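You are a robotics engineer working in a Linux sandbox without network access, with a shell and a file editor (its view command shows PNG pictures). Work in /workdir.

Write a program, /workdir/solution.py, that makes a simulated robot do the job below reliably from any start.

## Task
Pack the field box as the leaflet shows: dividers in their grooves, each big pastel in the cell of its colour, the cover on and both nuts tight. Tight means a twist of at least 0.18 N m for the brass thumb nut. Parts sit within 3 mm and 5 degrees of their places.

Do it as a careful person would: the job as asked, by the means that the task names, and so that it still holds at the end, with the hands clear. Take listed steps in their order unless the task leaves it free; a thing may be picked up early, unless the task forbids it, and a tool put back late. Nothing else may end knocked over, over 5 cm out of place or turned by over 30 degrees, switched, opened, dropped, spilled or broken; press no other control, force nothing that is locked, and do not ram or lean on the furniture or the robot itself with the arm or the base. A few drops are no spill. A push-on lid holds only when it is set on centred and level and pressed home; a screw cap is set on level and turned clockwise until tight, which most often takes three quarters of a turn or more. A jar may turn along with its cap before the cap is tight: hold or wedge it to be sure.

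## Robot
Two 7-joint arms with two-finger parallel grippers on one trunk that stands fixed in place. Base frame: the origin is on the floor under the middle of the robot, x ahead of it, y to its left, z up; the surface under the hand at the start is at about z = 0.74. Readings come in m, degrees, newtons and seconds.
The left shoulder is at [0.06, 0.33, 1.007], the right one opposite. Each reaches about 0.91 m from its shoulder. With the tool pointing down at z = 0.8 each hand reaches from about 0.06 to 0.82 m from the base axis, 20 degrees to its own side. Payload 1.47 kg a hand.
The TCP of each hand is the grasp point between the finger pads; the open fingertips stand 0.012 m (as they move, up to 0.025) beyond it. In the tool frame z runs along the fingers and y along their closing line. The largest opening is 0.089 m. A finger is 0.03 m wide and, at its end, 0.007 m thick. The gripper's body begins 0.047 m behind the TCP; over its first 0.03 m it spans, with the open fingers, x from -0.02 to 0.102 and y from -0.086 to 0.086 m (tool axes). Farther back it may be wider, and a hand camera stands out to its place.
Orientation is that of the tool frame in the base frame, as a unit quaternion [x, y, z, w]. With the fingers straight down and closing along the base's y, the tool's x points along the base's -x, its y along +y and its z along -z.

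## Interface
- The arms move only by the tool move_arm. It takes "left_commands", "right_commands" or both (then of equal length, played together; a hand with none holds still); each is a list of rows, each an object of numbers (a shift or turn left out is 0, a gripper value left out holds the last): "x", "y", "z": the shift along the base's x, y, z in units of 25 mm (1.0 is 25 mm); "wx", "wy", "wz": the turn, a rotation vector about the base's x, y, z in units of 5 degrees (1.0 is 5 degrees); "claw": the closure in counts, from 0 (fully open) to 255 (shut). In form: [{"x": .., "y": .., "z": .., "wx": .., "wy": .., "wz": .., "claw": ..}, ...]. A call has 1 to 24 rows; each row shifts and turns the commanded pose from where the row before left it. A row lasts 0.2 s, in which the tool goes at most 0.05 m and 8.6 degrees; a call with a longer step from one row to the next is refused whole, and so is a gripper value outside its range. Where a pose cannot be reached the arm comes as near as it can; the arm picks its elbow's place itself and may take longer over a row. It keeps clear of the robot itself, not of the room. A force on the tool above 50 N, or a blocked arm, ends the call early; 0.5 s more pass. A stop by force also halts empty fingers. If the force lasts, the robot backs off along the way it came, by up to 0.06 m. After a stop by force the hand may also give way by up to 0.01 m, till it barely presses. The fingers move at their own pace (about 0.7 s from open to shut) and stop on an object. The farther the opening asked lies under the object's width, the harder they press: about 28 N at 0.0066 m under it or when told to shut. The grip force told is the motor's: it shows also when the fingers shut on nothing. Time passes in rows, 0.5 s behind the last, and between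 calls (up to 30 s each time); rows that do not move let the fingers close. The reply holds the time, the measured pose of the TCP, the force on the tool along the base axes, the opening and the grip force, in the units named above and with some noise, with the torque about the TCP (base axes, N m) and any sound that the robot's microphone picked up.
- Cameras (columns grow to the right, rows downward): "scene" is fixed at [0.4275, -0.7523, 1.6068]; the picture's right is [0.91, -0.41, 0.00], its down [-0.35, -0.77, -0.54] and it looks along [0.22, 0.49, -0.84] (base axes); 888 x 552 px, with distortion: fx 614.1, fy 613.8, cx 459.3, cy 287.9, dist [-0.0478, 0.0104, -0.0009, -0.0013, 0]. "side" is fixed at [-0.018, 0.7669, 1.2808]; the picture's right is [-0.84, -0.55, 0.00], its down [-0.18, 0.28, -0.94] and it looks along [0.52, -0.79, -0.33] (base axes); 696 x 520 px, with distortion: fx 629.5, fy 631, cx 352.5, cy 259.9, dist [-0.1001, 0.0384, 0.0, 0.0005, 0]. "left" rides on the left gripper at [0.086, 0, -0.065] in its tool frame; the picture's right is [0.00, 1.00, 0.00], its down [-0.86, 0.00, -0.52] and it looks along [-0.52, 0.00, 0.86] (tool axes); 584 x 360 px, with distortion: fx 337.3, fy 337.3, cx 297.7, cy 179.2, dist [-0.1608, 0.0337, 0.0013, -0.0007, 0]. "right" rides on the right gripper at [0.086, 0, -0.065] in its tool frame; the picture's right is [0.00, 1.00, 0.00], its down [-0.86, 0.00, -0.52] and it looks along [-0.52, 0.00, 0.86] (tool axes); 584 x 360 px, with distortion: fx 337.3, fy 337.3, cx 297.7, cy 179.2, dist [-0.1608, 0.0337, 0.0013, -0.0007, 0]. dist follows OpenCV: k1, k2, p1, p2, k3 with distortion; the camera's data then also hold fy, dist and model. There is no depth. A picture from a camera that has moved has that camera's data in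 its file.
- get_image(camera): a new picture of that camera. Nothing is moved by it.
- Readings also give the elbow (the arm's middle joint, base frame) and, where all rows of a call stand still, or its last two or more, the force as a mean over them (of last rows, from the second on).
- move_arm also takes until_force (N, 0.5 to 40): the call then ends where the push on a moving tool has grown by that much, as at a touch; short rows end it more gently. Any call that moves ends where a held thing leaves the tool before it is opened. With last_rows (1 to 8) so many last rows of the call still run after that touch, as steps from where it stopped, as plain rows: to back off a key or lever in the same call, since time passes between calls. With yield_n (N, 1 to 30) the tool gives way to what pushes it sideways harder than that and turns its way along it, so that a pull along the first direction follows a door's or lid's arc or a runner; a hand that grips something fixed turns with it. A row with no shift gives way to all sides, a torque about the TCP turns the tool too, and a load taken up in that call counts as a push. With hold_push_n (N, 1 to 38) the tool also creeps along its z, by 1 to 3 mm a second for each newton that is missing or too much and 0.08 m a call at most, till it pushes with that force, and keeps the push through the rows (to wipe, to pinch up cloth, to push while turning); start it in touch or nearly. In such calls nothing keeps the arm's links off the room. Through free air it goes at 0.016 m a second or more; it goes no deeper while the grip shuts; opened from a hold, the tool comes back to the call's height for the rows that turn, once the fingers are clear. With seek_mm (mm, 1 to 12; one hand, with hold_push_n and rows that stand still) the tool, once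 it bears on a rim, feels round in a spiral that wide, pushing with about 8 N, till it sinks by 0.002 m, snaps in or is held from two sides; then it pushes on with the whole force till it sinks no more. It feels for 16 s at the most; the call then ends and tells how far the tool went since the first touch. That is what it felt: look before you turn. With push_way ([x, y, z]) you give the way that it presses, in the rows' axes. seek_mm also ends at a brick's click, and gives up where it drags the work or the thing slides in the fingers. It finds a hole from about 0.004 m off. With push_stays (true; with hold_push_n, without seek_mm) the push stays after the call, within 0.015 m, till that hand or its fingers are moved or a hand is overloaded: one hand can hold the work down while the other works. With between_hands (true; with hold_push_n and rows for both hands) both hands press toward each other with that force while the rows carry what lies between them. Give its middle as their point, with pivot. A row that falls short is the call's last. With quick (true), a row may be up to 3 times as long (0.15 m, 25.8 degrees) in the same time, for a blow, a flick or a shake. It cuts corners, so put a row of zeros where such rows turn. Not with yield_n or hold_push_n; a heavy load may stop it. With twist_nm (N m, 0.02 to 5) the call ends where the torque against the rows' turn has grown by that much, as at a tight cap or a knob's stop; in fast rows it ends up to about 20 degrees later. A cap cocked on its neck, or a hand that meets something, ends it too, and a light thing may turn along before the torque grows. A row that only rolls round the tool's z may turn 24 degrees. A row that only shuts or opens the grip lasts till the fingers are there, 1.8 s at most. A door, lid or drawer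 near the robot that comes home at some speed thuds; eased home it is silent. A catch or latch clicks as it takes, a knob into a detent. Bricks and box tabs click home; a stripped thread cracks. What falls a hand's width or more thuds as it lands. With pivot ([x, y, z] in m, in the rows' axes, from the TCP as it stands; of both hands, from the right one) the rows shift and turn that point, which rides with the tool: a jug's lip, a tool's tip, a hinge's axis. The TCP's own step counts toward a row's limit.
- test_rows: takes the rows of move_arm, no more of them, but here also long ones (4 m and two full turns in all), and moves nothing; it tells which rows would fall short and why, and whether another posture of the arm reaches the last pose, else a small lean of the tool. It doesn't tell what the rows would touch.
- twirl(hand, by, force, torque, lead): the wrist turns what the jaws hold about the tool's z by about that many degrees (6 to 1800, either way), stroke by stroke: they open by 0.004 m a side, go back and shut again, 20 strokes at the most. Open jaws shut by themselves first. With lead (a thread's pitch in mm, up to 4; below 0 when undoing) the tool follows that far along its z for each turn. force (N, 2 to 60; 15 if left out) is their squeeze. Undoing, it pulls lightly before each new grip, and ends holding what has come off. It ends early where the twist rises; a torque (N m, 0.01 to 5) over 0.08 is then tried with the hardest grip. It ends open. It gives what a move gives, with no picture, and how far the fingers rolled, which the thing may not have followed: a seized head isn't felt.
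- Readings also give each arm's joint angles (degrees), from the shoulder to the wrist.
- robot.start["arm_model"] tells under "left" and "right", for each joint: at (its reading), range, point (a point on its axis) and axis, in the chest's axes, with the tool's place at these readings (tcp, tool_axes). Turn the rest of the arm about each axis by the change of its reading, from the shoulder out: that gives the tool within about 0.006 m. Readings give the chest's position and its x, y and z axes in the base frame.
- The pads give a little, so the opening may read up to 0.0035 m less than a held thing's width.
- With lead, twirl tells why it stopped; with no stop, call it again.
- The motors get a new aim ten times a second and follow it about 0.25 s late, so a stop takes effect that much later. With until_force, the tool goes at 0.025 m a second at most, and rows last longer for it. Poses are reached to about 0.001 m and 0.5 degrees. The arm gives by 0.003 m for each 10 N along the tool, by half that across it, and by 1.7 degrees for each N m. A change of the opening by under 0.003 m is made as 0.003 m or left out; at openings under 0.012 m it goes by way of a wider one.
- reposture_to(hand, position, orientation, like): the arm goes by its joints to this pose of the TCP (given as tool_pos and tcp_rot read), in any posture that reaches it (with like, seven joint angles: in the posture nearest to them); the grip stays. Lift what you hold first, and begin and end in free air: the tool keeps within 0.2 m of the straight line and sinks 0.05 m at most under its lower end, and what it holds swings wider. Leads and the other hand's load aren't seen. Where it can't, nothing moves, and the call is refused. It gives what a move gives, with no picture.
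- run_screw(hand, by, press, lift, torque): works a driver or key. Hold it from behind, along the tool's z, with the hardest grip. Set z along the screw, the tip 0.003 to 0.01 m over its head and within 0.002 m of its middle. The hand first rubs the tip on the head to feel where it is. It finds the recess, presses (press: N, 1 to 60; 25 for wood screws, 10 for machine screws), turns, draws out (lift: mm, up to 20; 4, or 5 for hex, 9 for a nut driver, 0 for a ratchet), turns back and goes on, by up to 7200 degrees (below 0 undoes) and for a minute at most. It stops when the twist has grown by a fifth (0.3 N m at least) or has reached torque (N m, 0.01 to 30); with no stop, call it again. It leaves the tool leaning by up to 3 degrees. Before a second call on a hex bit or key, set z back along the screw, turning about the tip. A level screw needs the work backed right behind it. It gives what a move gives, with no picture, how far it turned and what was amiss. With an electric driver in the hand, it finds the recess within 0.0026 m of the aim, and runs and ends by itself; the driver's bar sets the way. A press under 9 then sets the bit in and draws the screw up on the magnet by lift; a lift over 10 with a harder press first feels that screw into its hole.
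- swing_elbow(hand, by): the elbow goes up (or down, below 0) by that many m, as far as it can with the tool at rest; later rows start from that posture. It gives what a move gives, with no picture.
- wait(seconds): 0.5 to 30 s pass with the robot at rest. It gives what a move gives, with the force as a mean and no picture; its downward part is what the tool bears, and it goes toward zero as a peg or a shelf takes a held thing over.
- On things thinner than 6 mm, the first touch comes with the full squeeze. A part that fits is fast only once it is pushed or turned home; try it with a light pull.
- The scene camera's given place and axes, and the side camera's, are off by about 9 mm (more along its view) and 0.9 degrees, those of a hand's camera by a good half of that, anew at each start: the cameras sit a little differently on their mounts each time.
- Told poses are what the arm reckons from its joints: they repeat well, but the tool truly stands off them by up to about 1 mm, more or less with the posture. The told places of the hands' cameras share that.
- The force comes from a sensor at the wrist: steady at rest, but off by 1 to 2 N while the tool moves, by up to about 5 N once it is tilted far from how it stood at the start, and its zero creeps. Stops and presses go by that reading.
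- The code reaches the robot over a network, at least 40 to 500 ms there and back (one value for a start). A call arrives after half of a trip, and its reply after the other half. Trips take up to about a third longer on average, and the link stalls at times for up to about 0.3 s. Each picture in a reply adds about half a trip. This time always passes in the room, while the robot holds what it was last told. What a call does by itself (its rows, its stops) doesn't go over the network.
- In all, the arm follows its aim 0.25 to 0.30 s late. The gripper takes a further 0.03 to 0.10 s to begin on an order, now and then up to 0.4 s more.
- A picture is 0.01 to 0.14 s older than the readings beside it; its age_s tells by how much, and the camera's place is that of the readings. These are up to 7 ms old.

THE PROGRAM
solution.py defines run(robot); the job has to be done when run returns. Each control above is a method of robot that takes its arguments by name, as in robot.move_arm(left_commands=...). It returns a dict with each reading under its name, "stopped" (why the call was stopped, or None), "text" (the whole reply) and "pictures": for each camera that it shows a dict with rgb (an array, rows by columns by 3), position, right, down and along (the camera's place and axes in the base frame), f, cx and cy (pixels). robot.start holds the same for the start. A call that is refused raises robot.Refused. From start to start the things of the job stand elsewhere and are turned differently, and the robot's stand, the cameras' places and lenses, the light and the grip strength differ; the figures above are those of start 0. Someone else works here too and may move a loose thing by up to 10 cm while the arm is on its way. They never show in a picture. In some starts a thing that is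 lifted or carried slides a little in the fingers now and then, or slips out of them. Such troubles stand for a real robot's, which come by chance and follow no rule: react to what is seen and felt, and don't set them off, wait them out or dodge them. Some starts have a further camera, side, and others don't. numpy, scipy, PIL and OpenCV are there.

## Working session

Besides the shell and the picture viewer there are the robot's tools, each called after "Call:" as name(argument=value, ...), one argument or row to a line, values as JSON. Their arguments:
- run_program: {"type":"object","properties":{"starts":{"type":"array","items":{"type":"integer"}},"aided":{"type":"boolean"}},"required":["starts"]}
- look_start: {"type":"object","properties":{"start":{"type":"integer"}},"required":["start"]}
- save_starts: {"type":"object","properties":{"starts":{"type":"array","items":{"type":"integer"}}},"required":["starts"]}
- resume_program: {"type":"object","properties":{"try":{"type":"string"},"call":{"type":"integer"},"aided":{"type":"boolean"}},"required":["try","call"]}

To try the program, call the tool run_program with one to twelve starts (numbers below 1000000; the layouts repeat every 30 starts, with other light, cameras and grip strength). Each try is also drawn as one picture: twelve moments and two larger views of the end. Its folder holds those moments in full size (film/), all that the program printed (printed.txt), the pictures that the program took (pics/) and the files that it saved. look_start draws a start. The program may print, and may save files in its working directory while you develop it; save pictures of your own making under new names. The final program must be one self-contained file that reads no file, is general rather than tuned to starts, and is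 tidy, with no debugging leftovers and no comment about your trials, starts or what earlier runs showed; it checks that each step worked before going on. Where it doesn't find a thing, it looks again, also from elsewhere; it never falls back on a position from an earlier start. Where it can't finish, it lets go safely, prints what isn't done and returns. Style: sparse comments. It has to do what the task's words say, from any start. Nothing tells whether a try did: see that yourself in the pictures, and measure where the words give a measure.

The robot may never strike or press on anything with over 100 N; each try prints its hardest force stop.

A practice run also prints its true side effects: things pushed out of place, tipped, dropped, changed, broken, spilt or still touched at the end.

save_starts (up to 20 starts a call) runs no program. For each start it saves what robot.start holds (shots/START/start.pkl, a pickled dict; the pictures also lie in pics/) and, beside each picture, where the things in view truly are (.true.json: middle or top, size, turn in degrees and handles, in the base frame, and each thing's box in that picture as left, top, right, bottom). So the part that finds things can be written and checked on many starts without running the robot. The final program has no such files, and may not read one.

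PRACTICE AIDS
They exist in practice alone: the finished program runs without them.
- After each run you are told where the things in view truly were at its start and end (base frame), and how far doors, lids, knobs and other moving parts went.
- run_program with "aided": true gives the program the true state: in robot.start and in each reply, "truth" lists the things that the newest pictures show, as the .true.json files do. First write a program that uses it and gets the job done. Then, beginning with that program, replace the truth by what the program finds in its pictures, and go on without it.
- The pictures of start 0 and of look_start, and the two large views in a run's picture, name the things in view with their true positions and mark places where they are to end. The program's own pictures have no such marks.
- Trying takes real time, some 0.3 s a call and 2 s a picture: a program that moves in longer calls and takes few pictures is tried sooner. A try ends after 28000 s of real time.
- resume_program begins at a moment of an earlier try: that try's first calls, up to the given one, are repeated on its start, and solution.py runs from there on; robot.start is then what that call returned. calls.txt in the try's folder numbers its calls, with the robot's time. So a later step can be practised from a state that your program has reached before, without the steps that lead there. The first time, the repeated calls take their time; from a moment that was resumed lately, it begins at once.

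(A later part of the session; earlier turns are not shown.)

View /workdir/tmp/a.png

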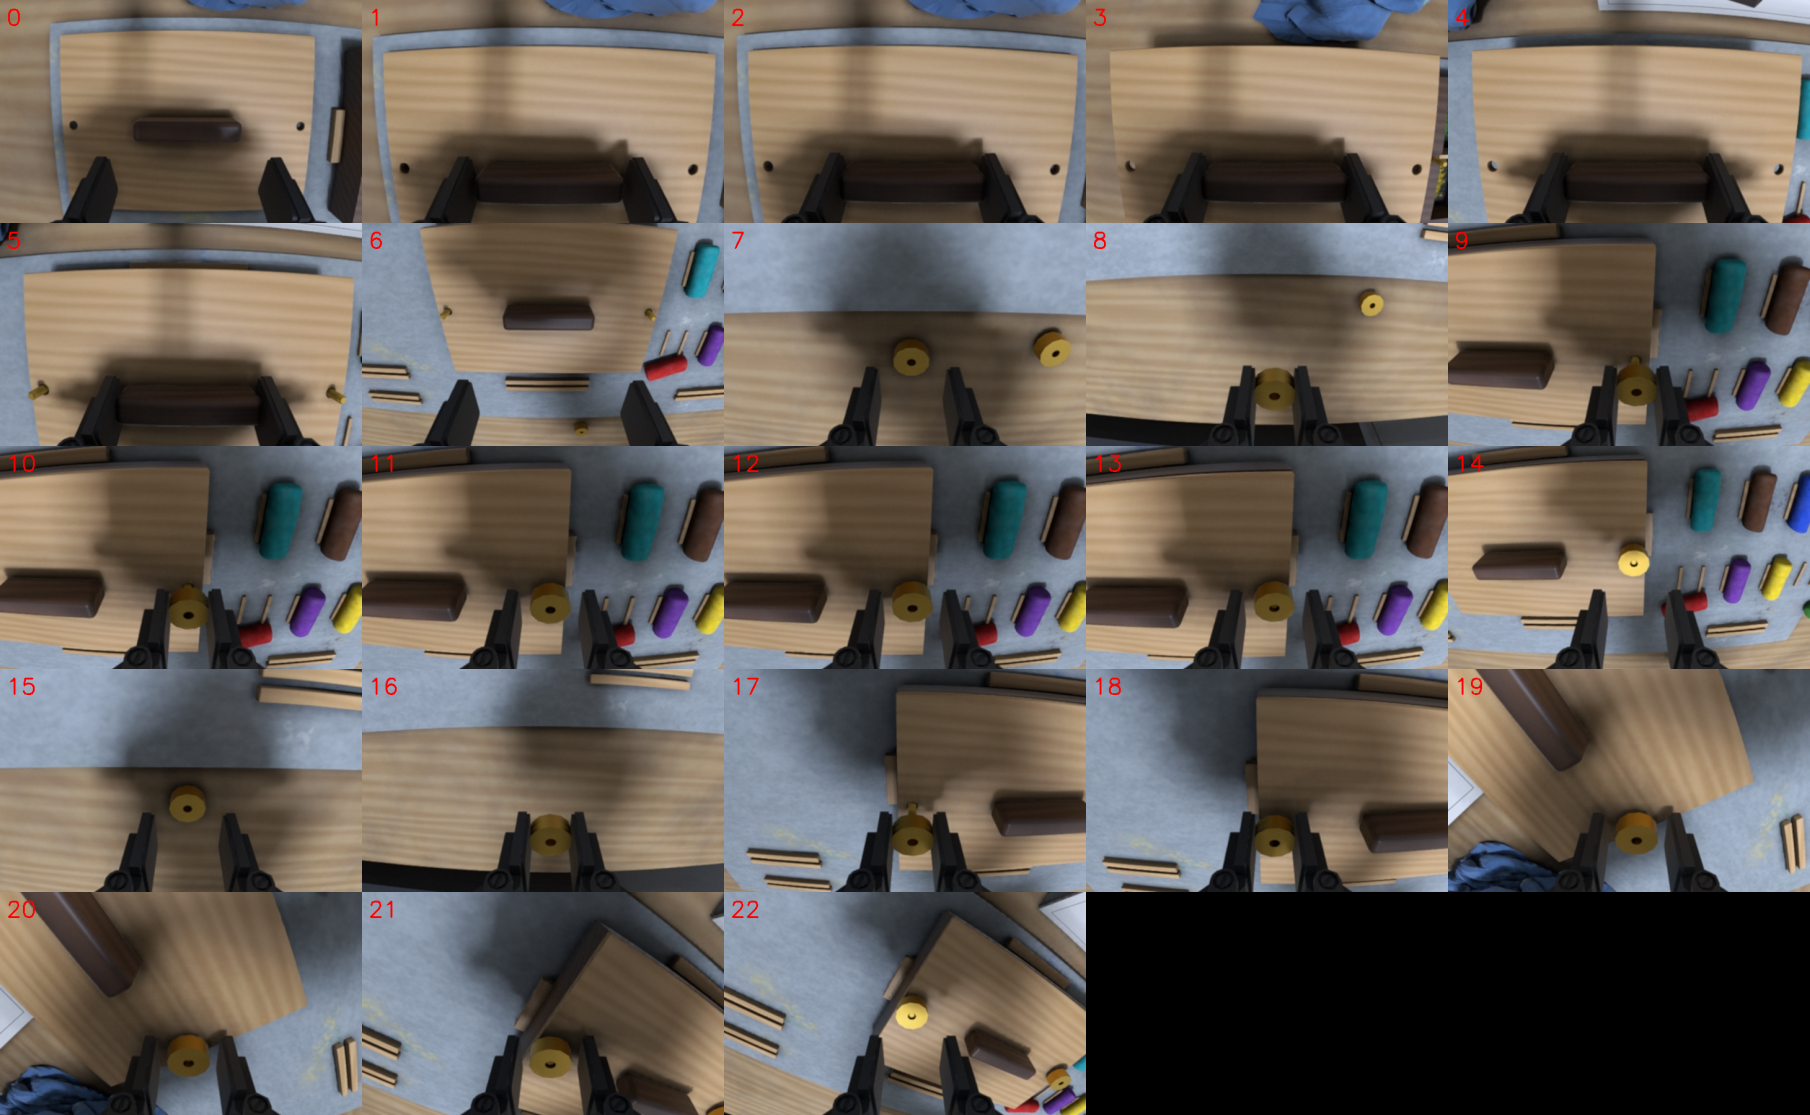

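```bash
cd /workdir; ls; ls tmp runs; cat tmp/base1.py; cat tmp/geo.py; cat tmp/truth.py
```

```text
pics
runs
shots
solution.py
start0
tmp
runs:
003_start0
004_start0
005_start0
006_start0
007_start0
008_start0
009_start0

tmp:
a.png
b.png
ba.py
base0.py
base1.py
geo.py
he0.pkl
m0.png
m1.png
m2.py
meas.py
mont.py
show.py
truth.py
import numpy as np, pickle, time
from scipy.spatial.transform import Rotation as Rot
def LOG(*a):
    print(*a,file=open('log.txt','a'))
DOWN=Rot.from_quat([0,1,0,0])
def ori(yaw=0,tilt=0,roll=0):
    return Rot.from_euler('z',yaw,degrees=True)*Rot.from_euler('y',-tilt,degrees=True)*Rot.from_euler('x',roll,degrees=True)*DOWN
def split(R,p):
    z=R.apply([0,0,1]);ax=np.cross([0,0,-1],z);n=np.linalg.norm(ax)
    lean=ax/max(n,1e-9)*np.arctan2(n,-z[2])
    yaw=(Rot.from_rotvec(-lean)*R*DOWN.inv()).as_rotvec()[2]
    az=np.arctan2(p[1]+.33,p[0]-.06)
    return np.r_[lean,(yaw-az)%(2*np.pi)+az]
def join(v):return Rot.from_rotvec(v[:3])*Rot.from_euler('z',v[3])*DOWN
def claw(w):return float(np.clip(np.interp(w,[0,.0056,.0116,.0228,.0328,.0467,.068,.0887],[255,240,220,190,160,120,60,0]),0,255))
class A:
    def __init__(s,robot):
        s.r=robot;s.last=robot.start;s.shots=[];s.sync()
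    def pose(s,h='right'):
        return np.array(s.last[h+'_tool_pos']),Rot.from_quat(s.last[h+'_tcp_rot'])
    def sync(s):s.p,s.R=s.pose()
    def show(s,tag):
        l=s.last;p,R=s.pose()
        LOG(tag,np.round(p*1e3,1),'e',np.round((p-s.p)*1e3,1),np.round((R*s.R.inv()).as_rotvec(degrees=True),1),'F',l['right_ft_force'],l['right_torque'],'w',l['right_gripper_width'],l['right_grasp_force'],(l['stopped'] or '')[15:90],[x for x in l['text'].split('\n') if not x.startswith(('left','right','chest','time','stops','stopped'))])
    def go(s,p=None,R=None,w=None,step=0.03,turn=8,tag=None,**kw):
        p=s.p if p is None else np.array(p,float);R=s.R if R is None else R
        a,b=split(s.R,s.p),split(R,p)
        n=int(max(1,np.ceil(np.linalg.norm(p-s.p)/step),np.ceil(np.degrees(np.linalg.norm(b-a))/turn)))
        rows=[];Rp=s.R
        for i in range(1,n+1):
            Rn=join(a+(b-a)*i/n);v=np.r_[(p-s.p)/n/.025,(Rn*Rp.inv()).as_rotvec(degrees=True)/5];Rp=Rn
            rows.append(dict(zip(('x','y','z','wx','wy','wz'),map(float,v))))
            if w is not None:rows[-1]['claw']=claw(w)
        s.p,s.R=p,R
        for i in range(0,n,24):
            s.last=s.r.move_arm(right_commands=rows[i:i+24],**kw)
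            if s.last['stopped']:break
        if tag or s.last['stopped'] or np.linalg.norm(s.pose()[0]-p)>.002:s.show(tag or 'go')
        if s.last['stopped']:s.sync()
    def dz(s,d,**kw):s.go(s.p+[0,0,d],**kw)
    def grip(s,w,tag=None):
        s.last=s.r.move_arm(right_commands=[{'claw':claw(w)}])
        if tag:s.show(tag)
    def exact(s,p,R=None):
        s.go(p,R)
        for i in range(5):
            e=np.array(p)-s.pose()[0]
            if np.abs(e[:2]).max()<.00021:break
            s.go(s.p+e*.8)
    def shot(s,c='right'):
        r=s.r.get_image(camera=c);r['read']={k:v for k,v in s.last.items() if k not in('pictures','text')};s.shots.append(r);s.save();return r
    def save(s):
        pickle.dump(s.shots,open('shots.pkl','wb'))
    def begin(s):
        l=np.array(s.last['left_tool_pos']);d=(np.array([.35,.4,1.])-l)/.025/12
        s.last=s.r.move_arm(left_commands=[dict(zip('xyz',map(float,d)))]*12)
        s.last=s.r.reposture_to(hand='right',position=[.55,-.25,.98],orientation=list(ori(180).as_quat()),like=[9,10,0,100,0,60,9]);s.sync();s.show('home');LOG(s.last['right_joint angles'])
import pickle,numpy as np,cv2
from scipy.spatial.transform import Rotation as Rot
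from scipy.optimize import least_squares
def camT(p):
    M=np.c_[p['right'],p['down'],p['along']];u,_,v=np.linalg.svd(M);T=np.eye(4);T[:3,:3]=u@v;T[:3,3]=p['position'];return T
def K(p):return np.array([[p['f'],0,p['cx']],[0,p['fy'],p['cy']],[0,0,1]])
def se3(x):
    T=np.eye(4);T[:3,:3]=Rot.from_rotvec(x[3:6]).as_matrix();T[:3,3]=x[:3];return T
def proj(p,T,P):
    c=(P-T[:3,3])@T[:3,:3];x=c[...,0]/c[...,2];y=c[...,1]/c[...,2];k1,k2,p1,p2,k3=p['dist'];r=x*x+y*y;g=1+r*(k1+r*(k2+r*k3))
    return np.stack([p['f']*(x*g+2*p1*x*y+p2*(r+2*x*x))+p['cx'],p['fy']*(y*g+p1*(r+2*y*y)+2*p2*x*y)+p['cy']],-1)
def rays(p,uv):
    n=cv2.undistortPointsIter(np.asarray(uv,float).reshape(-1,1,2),K(p),np.array(p['dist']),None,None,(3,30,1e-8)).reshape(-1,2)
    return np.c_[n,np.ones(len(n))]
def ortho(p,T,o,a,b,na,nb):
    g=o+np.arange(na)[None,:,None]*a+np.arange(nb)[:,None,None]*b
    uv=proj(p,T,g).astype(np.float32)
    return cv2.remap(p['rgb'],uv[...,0],uv[...,1],cv2.INTER_CUBIC)
import json,glob,pickle,numpy as np
def truth(s):
    out=[]
    for f in sorted(glob.glob(f'/workdir/shots/{s}/pics/*.true.json')):
        for t in json.load(open(f))['things']:
            if not any(o['name']==t['name'] and o['centre']==t['centre'] for o in out): out.append(t)
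    return out
if __name__=='__main__':
  for s in range(30):
    T=truth(s)
    d=pickle.load(open(f'shots/{s}/start.pkl','rb'))
    b=[t for t in T if t['name']=='long divider'][0]
    a=np.radians(b['yaw']+90);R=np.array([[np.cos(a),np.sin(a)],[-np.sin(a),np.cos(a)]])
    def rel(t):
        p=R@(np.array(t['centre'][:2])-b['centre'][:2]);return '(%d,%d,%d|%d,%d)'%(round(p[0]*1e3)-75,round(p[1]*1e3),round((t['centre'][2]-b['centre'][2])*1e3),t['yaw']-b['yaw']-90,t['tilt'])
    print(s,b['centre'],b['yaw'],len(d['pictures']),np.round(d['pictures']['scene']['position'],2),len(T), np.round(d['left_tool_pos'],2),np.round(d['right_tool_pos'],2))
    print('   ',' '.join(t['name'].replace('big ','').replace('brass thumb ','').replace('field box ','')[:3]+rel(t) for t in sorted(T,key=lambda t:t['name']) if t is not b).replace('|0,0','').replace('|-90,0',''))
```

```bash
cd /workdir; cat solution.py; cat tmp/ba.py; cat tmp/meas.py; cat tmp/mont.py tmp/show.py
```

```text
import numpy as np, pickle, time
from scipy.spatial.transform import Rotation as Rot
def LOG(*a):
    print(*a,file=open('log.txt','a'))
DOWN=Rot.from_quat([0,1,0,0])
def ori(yaw=0,tilt=0,roll=0):
    return Rot.from_euler('z',yaw,degrees=True)*Rot.from_euler('y',-tilt,degrees=True)*Rot.from_euler('x',roll,degrees=True)*DOWN
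def split(R,p):
    z=R.apply([0,0,1]);ax=np.cross([0,0,-1],z);n=np.linalg.norm(ax)
    lean=ax/max(n,1e-9)*np.arctan2(n,-z[2])
    yaw=(Rot.from_rotvec(-lean)*R*DOWN.inv()).as_rotvec()[2]
    az=np.arctan2(p[1]+.33,p[0]-.06)
    return np.r_[lean,(yaw-az)%(2*np.pi)+az]
def join(v):return Rot.from_rotvec(v[:3])*Rot.from_euler('z',v[3])*DOWN
def claw(w):return float(np.clip(np.interp(w,[0,.0056,.0116,.0228,.0328,.0467,.068,.0887],[255,240,220,190,160,120,60,0]),0,255))
class A:
    def __init__(s,robot):
        s.r=robot;s.last=robot.start;s.shots=[];s.sync()
    def pose(s,h='right'):
        return np.array(s.last[h+'_tool_pos']),Rot.from_quat(s.last[h+'_tcp_rot'])
    def sync(s):s.p,s.R=s.pose()
    def show(s,tag):
        l=s.last;p,R=s.pose()
        LOG(tag,np.round(p*1e3,1),'e',np.round((p-s.p)*1e3,1),np.round((R*s.R.inv()).as_rotvec(degrees=True),1),'F',l['right_ft_force'],l['right_torque'],'w',l['right_gripper_width'],l['right_grasp_force'],(l['stopped'] or '')[15:90],[x for x in l['text'].split('\n') if not x.startswith(('left','right','chest','time','stops','stopped'))])
    def go(s,p=None,R=None,w=None,step=0.03,turn=8,tag=None,**kw):
        p=s.p if p is None else np.array(p,float);R=s.R if R is None else R
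        a,b=split(s.R,s.p),split(R,p)
        n=int(max(1,np.ceil(np.linalg.norm(p-s.p)/step),np.ceil(np.degrees(np.linalg.norm(b-a))/turn)))
        rows=[];Rp=s.R
        for i in range(1,n+1):
            Rn=join(a+(b-a)*i/n);v=np.r_[(p-s.p)/n/.025,(Rn*Rp.inv()).as_rotvec(degrees=True)/5];Rp=Rn
            rows.append(dict(zip(('x','y','z','wx','wy','wz'),map(float,v))))
            if w is not None:rows[-1]['claw']=claw(w)
        s.p,s.R=p,R
        for i in range(0,n,24):
            s.last=s.r.move_arm(right_commands=rows[i:i+24],**kw)
            if s.last['stopped']:break
        if tag or s.last['stopped'] or np.linalg.norm(s.pose()[0]-p)>.002:s.show(tag or 'go')
        if s.last['stopped']:s.sync()
    def dz(s,d,**kw):s.go(s.p+[0,0,d],**kw)
    def grip(s,w,tag=None):
        s.last=s.r.move_arm(right_commands=[{'claw':claw(w)}])
        if tag:s.show(tag)
    def exact(s,p,R=None):
        s.go(p,R)
        for i in range(5):
            e=np.array(p)-s.pose()[0]
            if np.abs(e[:2]).max()<.00021:break
            s.go(s.p+e*.8)
    def shot(s,c='right'):
        r=s.r.get_image(camera=c);r['read']={k:v for k,v in s.last.items() if k not in('pictures','text')};s.shots.append(r);s.save();return r
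    def save(s):
        pickle.dump(s.shots,open('shots.pkl','wb'))
    def begin(s):
        l=np.array(s.last['left_tool_pos']);d=(np.array([.35,.4,1.])-l)/.025/12
        s.last=s.r.move_arm(left_commands=[dict(zip('xyz',map(float,d)))]*12)
        s.last=s.r.reposture_to(hand='right',position=[.55,-.25,.98],orientation=list(ori(180).as_quat()),like=[9,10,0,100,0,60,9]);s.sync();s.show('home');LOG(s.last['right_joint angles'])
def run(robot):
    a=A(robot)
    # cover by the handle's ends, leaning outward
    R=ori(180,-25)
    a.go([.72,0,.90],R,w=.0887);a.sync();a.exact([.741,.055,.772]-R.apply([0,0,.006+.05]),R);a.shot();a.show('hover')
    a.exact([.741,.055,.772]-R.apply([0,0,.006]),R);a.shot();a.grip(0,'grip');a.shot();pg=a.pose()[0];LOG(a.last['right_joint angles'])
    a.dz(.02,step=.005,tag='lift');a.dz(.06);a.shot()
    d=np.array([-.01,-.255,0])
    a.go(pg+d+[0,0,.08]);a.sync();a.exact(pg+d+[0,0,.058]);a.shot();a.show('over')
    a.dz(-.026,step=.001,until_force=2.5,tag='    in');a.shot()
    a.grip(.0887,'open');a.dz(.05);a.go([.72,-.2,.90],ori(180));a.shot()
    for (x,y),sy,mode in (((.475,-.263),-.3,0),((.482,-.373),-.1,1)):
        a.go([x,y,.90],ori(180),w=.04);a.sync();a.exact([x,y,.80]);a.shot();a.exact([x,y,.74+.003+.025]);a.grip(.015,'grip');pg=a.pose()[0]
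        a.dz(.12);a.shot()
        a.go([.731,sy,.87]);a.sync();a.exact([.731+pg[0]-x,sy+pg[1]-y,pg[2]+.063+.008]);a.shot();a.show('over')
        a.dz(-.02,step=.001,until_force=2.5,tag='    in');a.shot()
        if mode:
            a.last=robot.move_arm(right_commands=[{'wz':-4}]*6,hold_push_n=4);a.show('turn');a.sync()
        for k in range(3):
            a.last=robot.twirl(hand='right',by=720,torque=.25,lead=1.);a.show('twirl');LOG(a.last['time_s'],a.last['stopped']);a.shot()
        a.sync();a.dz(.05);a.shot()
import sys;sys.path.insert(0,'tmp')
from geo import *
Ms=[]
for s in range(30):
    d=pickle.load(open(f'shots/{s}/start.pkl','rb'))
    for h in ('left','right'):
        T=np.eye(4);T[:3,:3]=Rot.from_quat(d[h+'_tcp_rot']).as_matrix();T[:3,3]=d[h+'_tool_pos']
        Ms.append(np.linalg.inv(T)@camT(d['pictures'][h]))
print(np.round(np.mean(Ms,0),5))
S=[s['pictures']['right'] for s in pickle.load(open('runs/005_start0/shots.pkl','rb'))][:12]
Ts=[camT(p) for p in S]
# patches on the box floor, matched in orthophotos
X=np.zeros(6);zf=0.757
for it in range(4):
    D=se3(X);res=0.0003
    O=[cv2.cvtColor(ortho(p,T@D,np.array([0.671,-0.275,zf]),np.array([res,0,0]),np.array([0,res,0]),400,500),cv2.COLOR_RGB2GRAY).astype(np.float32) for p,T in zip(S,Ts)]
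    O=[cv2.GaussianBlur(o,(0,0),1.5)-cv2.GaussianBlur(o,(0,0),8) for o in O]
    obs=[];pts=[]
    for cx in (50,110,290,350):
      for cy in (45,180,320,455):
        t=O[9][cy-25:cy+26,cx-25:cx+26];w=60 if it==0 else 12
        for i,o in enumerate(O):
            o=cv2.copyMakeBorder(o,100,100,100,100,0)
            r=cv2.matchTemplate(o[cy+75-w:cy+126+w,cx+75-w:cx+126+w],t,cv2.TM_CCOEFF_NORMED);_,m,_,(u,v)=cv2.minMaxLoc(r)
            if m<0.7 or not(0<u<2*w and 0<v<2*w):continue
            du=(r[v,u-1]-r[v,u+1])/(2*(r[v,u-1]-2*m+r[v,u+1]));dv=(r[v-1,u]-r[v+1,u])/(2*(r[v-1,u]-2*m+r[v+1,u]))
            P=np.array([0.671+(cx+u+du-w)*res,-0.275+(cy+v+dv-w)*res,zf])
            obs.append((i,len(pts),*proj(S[i],Ts[i]@D,P)))
        pts.append([0.671+cx*res,-0.275+cy*res])
    obs=np.array(obs);n=len(pts)
    def f(x,per=False):
        D=se3(x[:6]);P=np.c_[x[7:7+2*n].reshape(-1,2),np.full(n,x[6])];r=[]
        for i in range(len(S)):
            o=obs[obs[:,0]==i];T=Ts[i]@D
            if per:T=T@se3(x[7+2*n+6*i:13+2*n+6*i])
            r.append((proj(S[i],T,P[o[:,1].astype(int)])-o[:,2:]).ravel())
        if per:r.append(x[7+2*n:]/np.tile([.001]*3+[.002]*3,len(S))*.15)
        return np.concatenate(r)
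    s=least_squares(f,np.r_[X,zf,np.ravel(pts)],loss='soft_l1',f_scale=.5,x_scale=.001);X=s.x[:6];zf=s.x[6]
    print(len(obs),np.round(X[:3]*1e3,2),np.round(np.degrees(X[3:]),2),zf,np.median(abs(s.fun)),s.fun.std())
s=least_squares(f,np.r_[s.x,np.zeros(6*len(S))],args=(True,),loss='soft_l1',f_scale=.3,x_scale=.001)
print(np.round(s.x[:3]*1e3,2),np.round(np.degrees(s.x[3:6]),2),s.x[6],np.median(abs(s.fun)))
E_=s.x[7+2*n:].reshape(-1,6);print(np.c_[np.round(E_[:,:3]*1e3,2),np.round(np.degrees(E_[:,3:]),2)])
pickle.dump((s.x[:6],E_),open('tmp/he0.pkl','wb'))
import sys;sys.path.insert(0,'tmp')
from geo import *
from mont import mont
from scipy.ndimage import map_coordinates
S=[s['pictures']['right'] for s in pickle.load(open('runs/005_start0/shots.pkl','rb'))]
X,E_=pickle.load(open('tmp/he0.pkl','rb'))
Ts=[camT(p)@se3(X)@(se3(E_[i]) if i<len(E_) else np.eye(4)) for i,p in enumerate(S)]
S3=[s['pictures']['right'] for s in pickle.load(open('runs/003_start0/shots.pkl','rb'))]
S+=S3;Ts+=[camT(p)@se3(X) for p in S3]
def grid(i,o,a,b,na,nb,res=0.00025,step=0.01,gam=0.6):
    o=np.array(o,float);a=np.array(a,float);b=np.array(b,float)
    im=ortho(S[i],Ts[i],o,a*res,b*res,int(na/res),int(nb/res))
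    im=(255*(im/255.)**gam).astype(np.uint8)
    for k in np.arange(0,na,step):
        u=int(round(k/res));cv2.line(im,(u,0),(u,8),(255,0,0),1);im[::6,u:u+1]=(255,0,0);cv2.putText(im,'%d'%round((o@a+k)*1e3*np.sign(a.sum())),(u+1,18),0,.35,(255,255,0),1)
    for k in np.arange(0,nb,step):
        u=int(round(k/res));im[u:u+1,::6]=(255,0,0);cv2.putText(im,'%d'%round((o@b+k)*1e3*np.sign(b.sum())),(1,u+10),0,.35,(255,255,0),1)
    return im
def tri(*obs):
    A=np.zeros((3,3));b=np.zeros(3)
    for i,u,v in obs:
        d=Ts[i][:3,:3]@rays(S[i],[u,v])[0];d/=np.linalg.norm(d);M=np.eye(3)-np.outer(d,d);A+=M;b+=M@Ts[i][:3,3]
    return np.linalg.solve(A,b)
if __name__=='__main__':
    mont([grid(i,[0.64,-0.32,0.785],[0,1,0],[1,0,0],0.24,0.18) for i in (9,10,0,3)],2,'tmp/a.png')
import pickle,numpy as np,cv2,sys
def mont(ims,cols,name,scale=1):
    ims=[cv2.resize(i,None,fx=scale,fy=scale,interpolation=cv2.INTER_AREA if scale<1 else cv2.INTER_CUBIC) for i in ims]
    h=max(i.shape[0] for i in ims);w=max(i.shape[1] for i in ims)
    rows=(len(ims)+cols-1)//cols
    M=np.zeros((rows*h,cols*w,3),np.uint8)
    for k,i in enumerate(ims):
        M[k//cols*h:k//cols*h+i.shape[0],k%cols*w:k%cols*w+i.shape[1]]=i
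    cv2.imwrite(name,M[:,:,::-1])
if __name__=='__main__':
    for g in range(2):
        ims=[]
        for s in range(g*9,g*9+9):
            d=pickle.load(open(f'shots/{s}/start.pkl','rb'))
            im=d['pictures']['scene']['rgb'].copy()
            cv2.putText(im,str(s),(10,40),0,1.2,(255,0,0),2)
            ims.append(im)
        mont(ims,3,f'tmp/m{g}.png',0.7)
import pickle,sys,cv2,glob
sys.path.insert(0,'/workdir/tmp')
from mont import mont
d=sorted(glob.glob('/workdir/runs/*'))[-1]
S=pickle.load(open(d+'/shots.pkl','rb'))
idx=eval(sys.argv[3]) if len(sys.argv)>3 else range(len(S))
ims=[cv2.putText(list(S[i]['pictures'].values())[0]['rgb'].copy(),str(i),(10,40),0,1.2,(255,0,0),2) for i in idx]
mont(ims,int(sys.argv[1]),'/workdir/tmp/a.png',float(sys.argv[2]))
```

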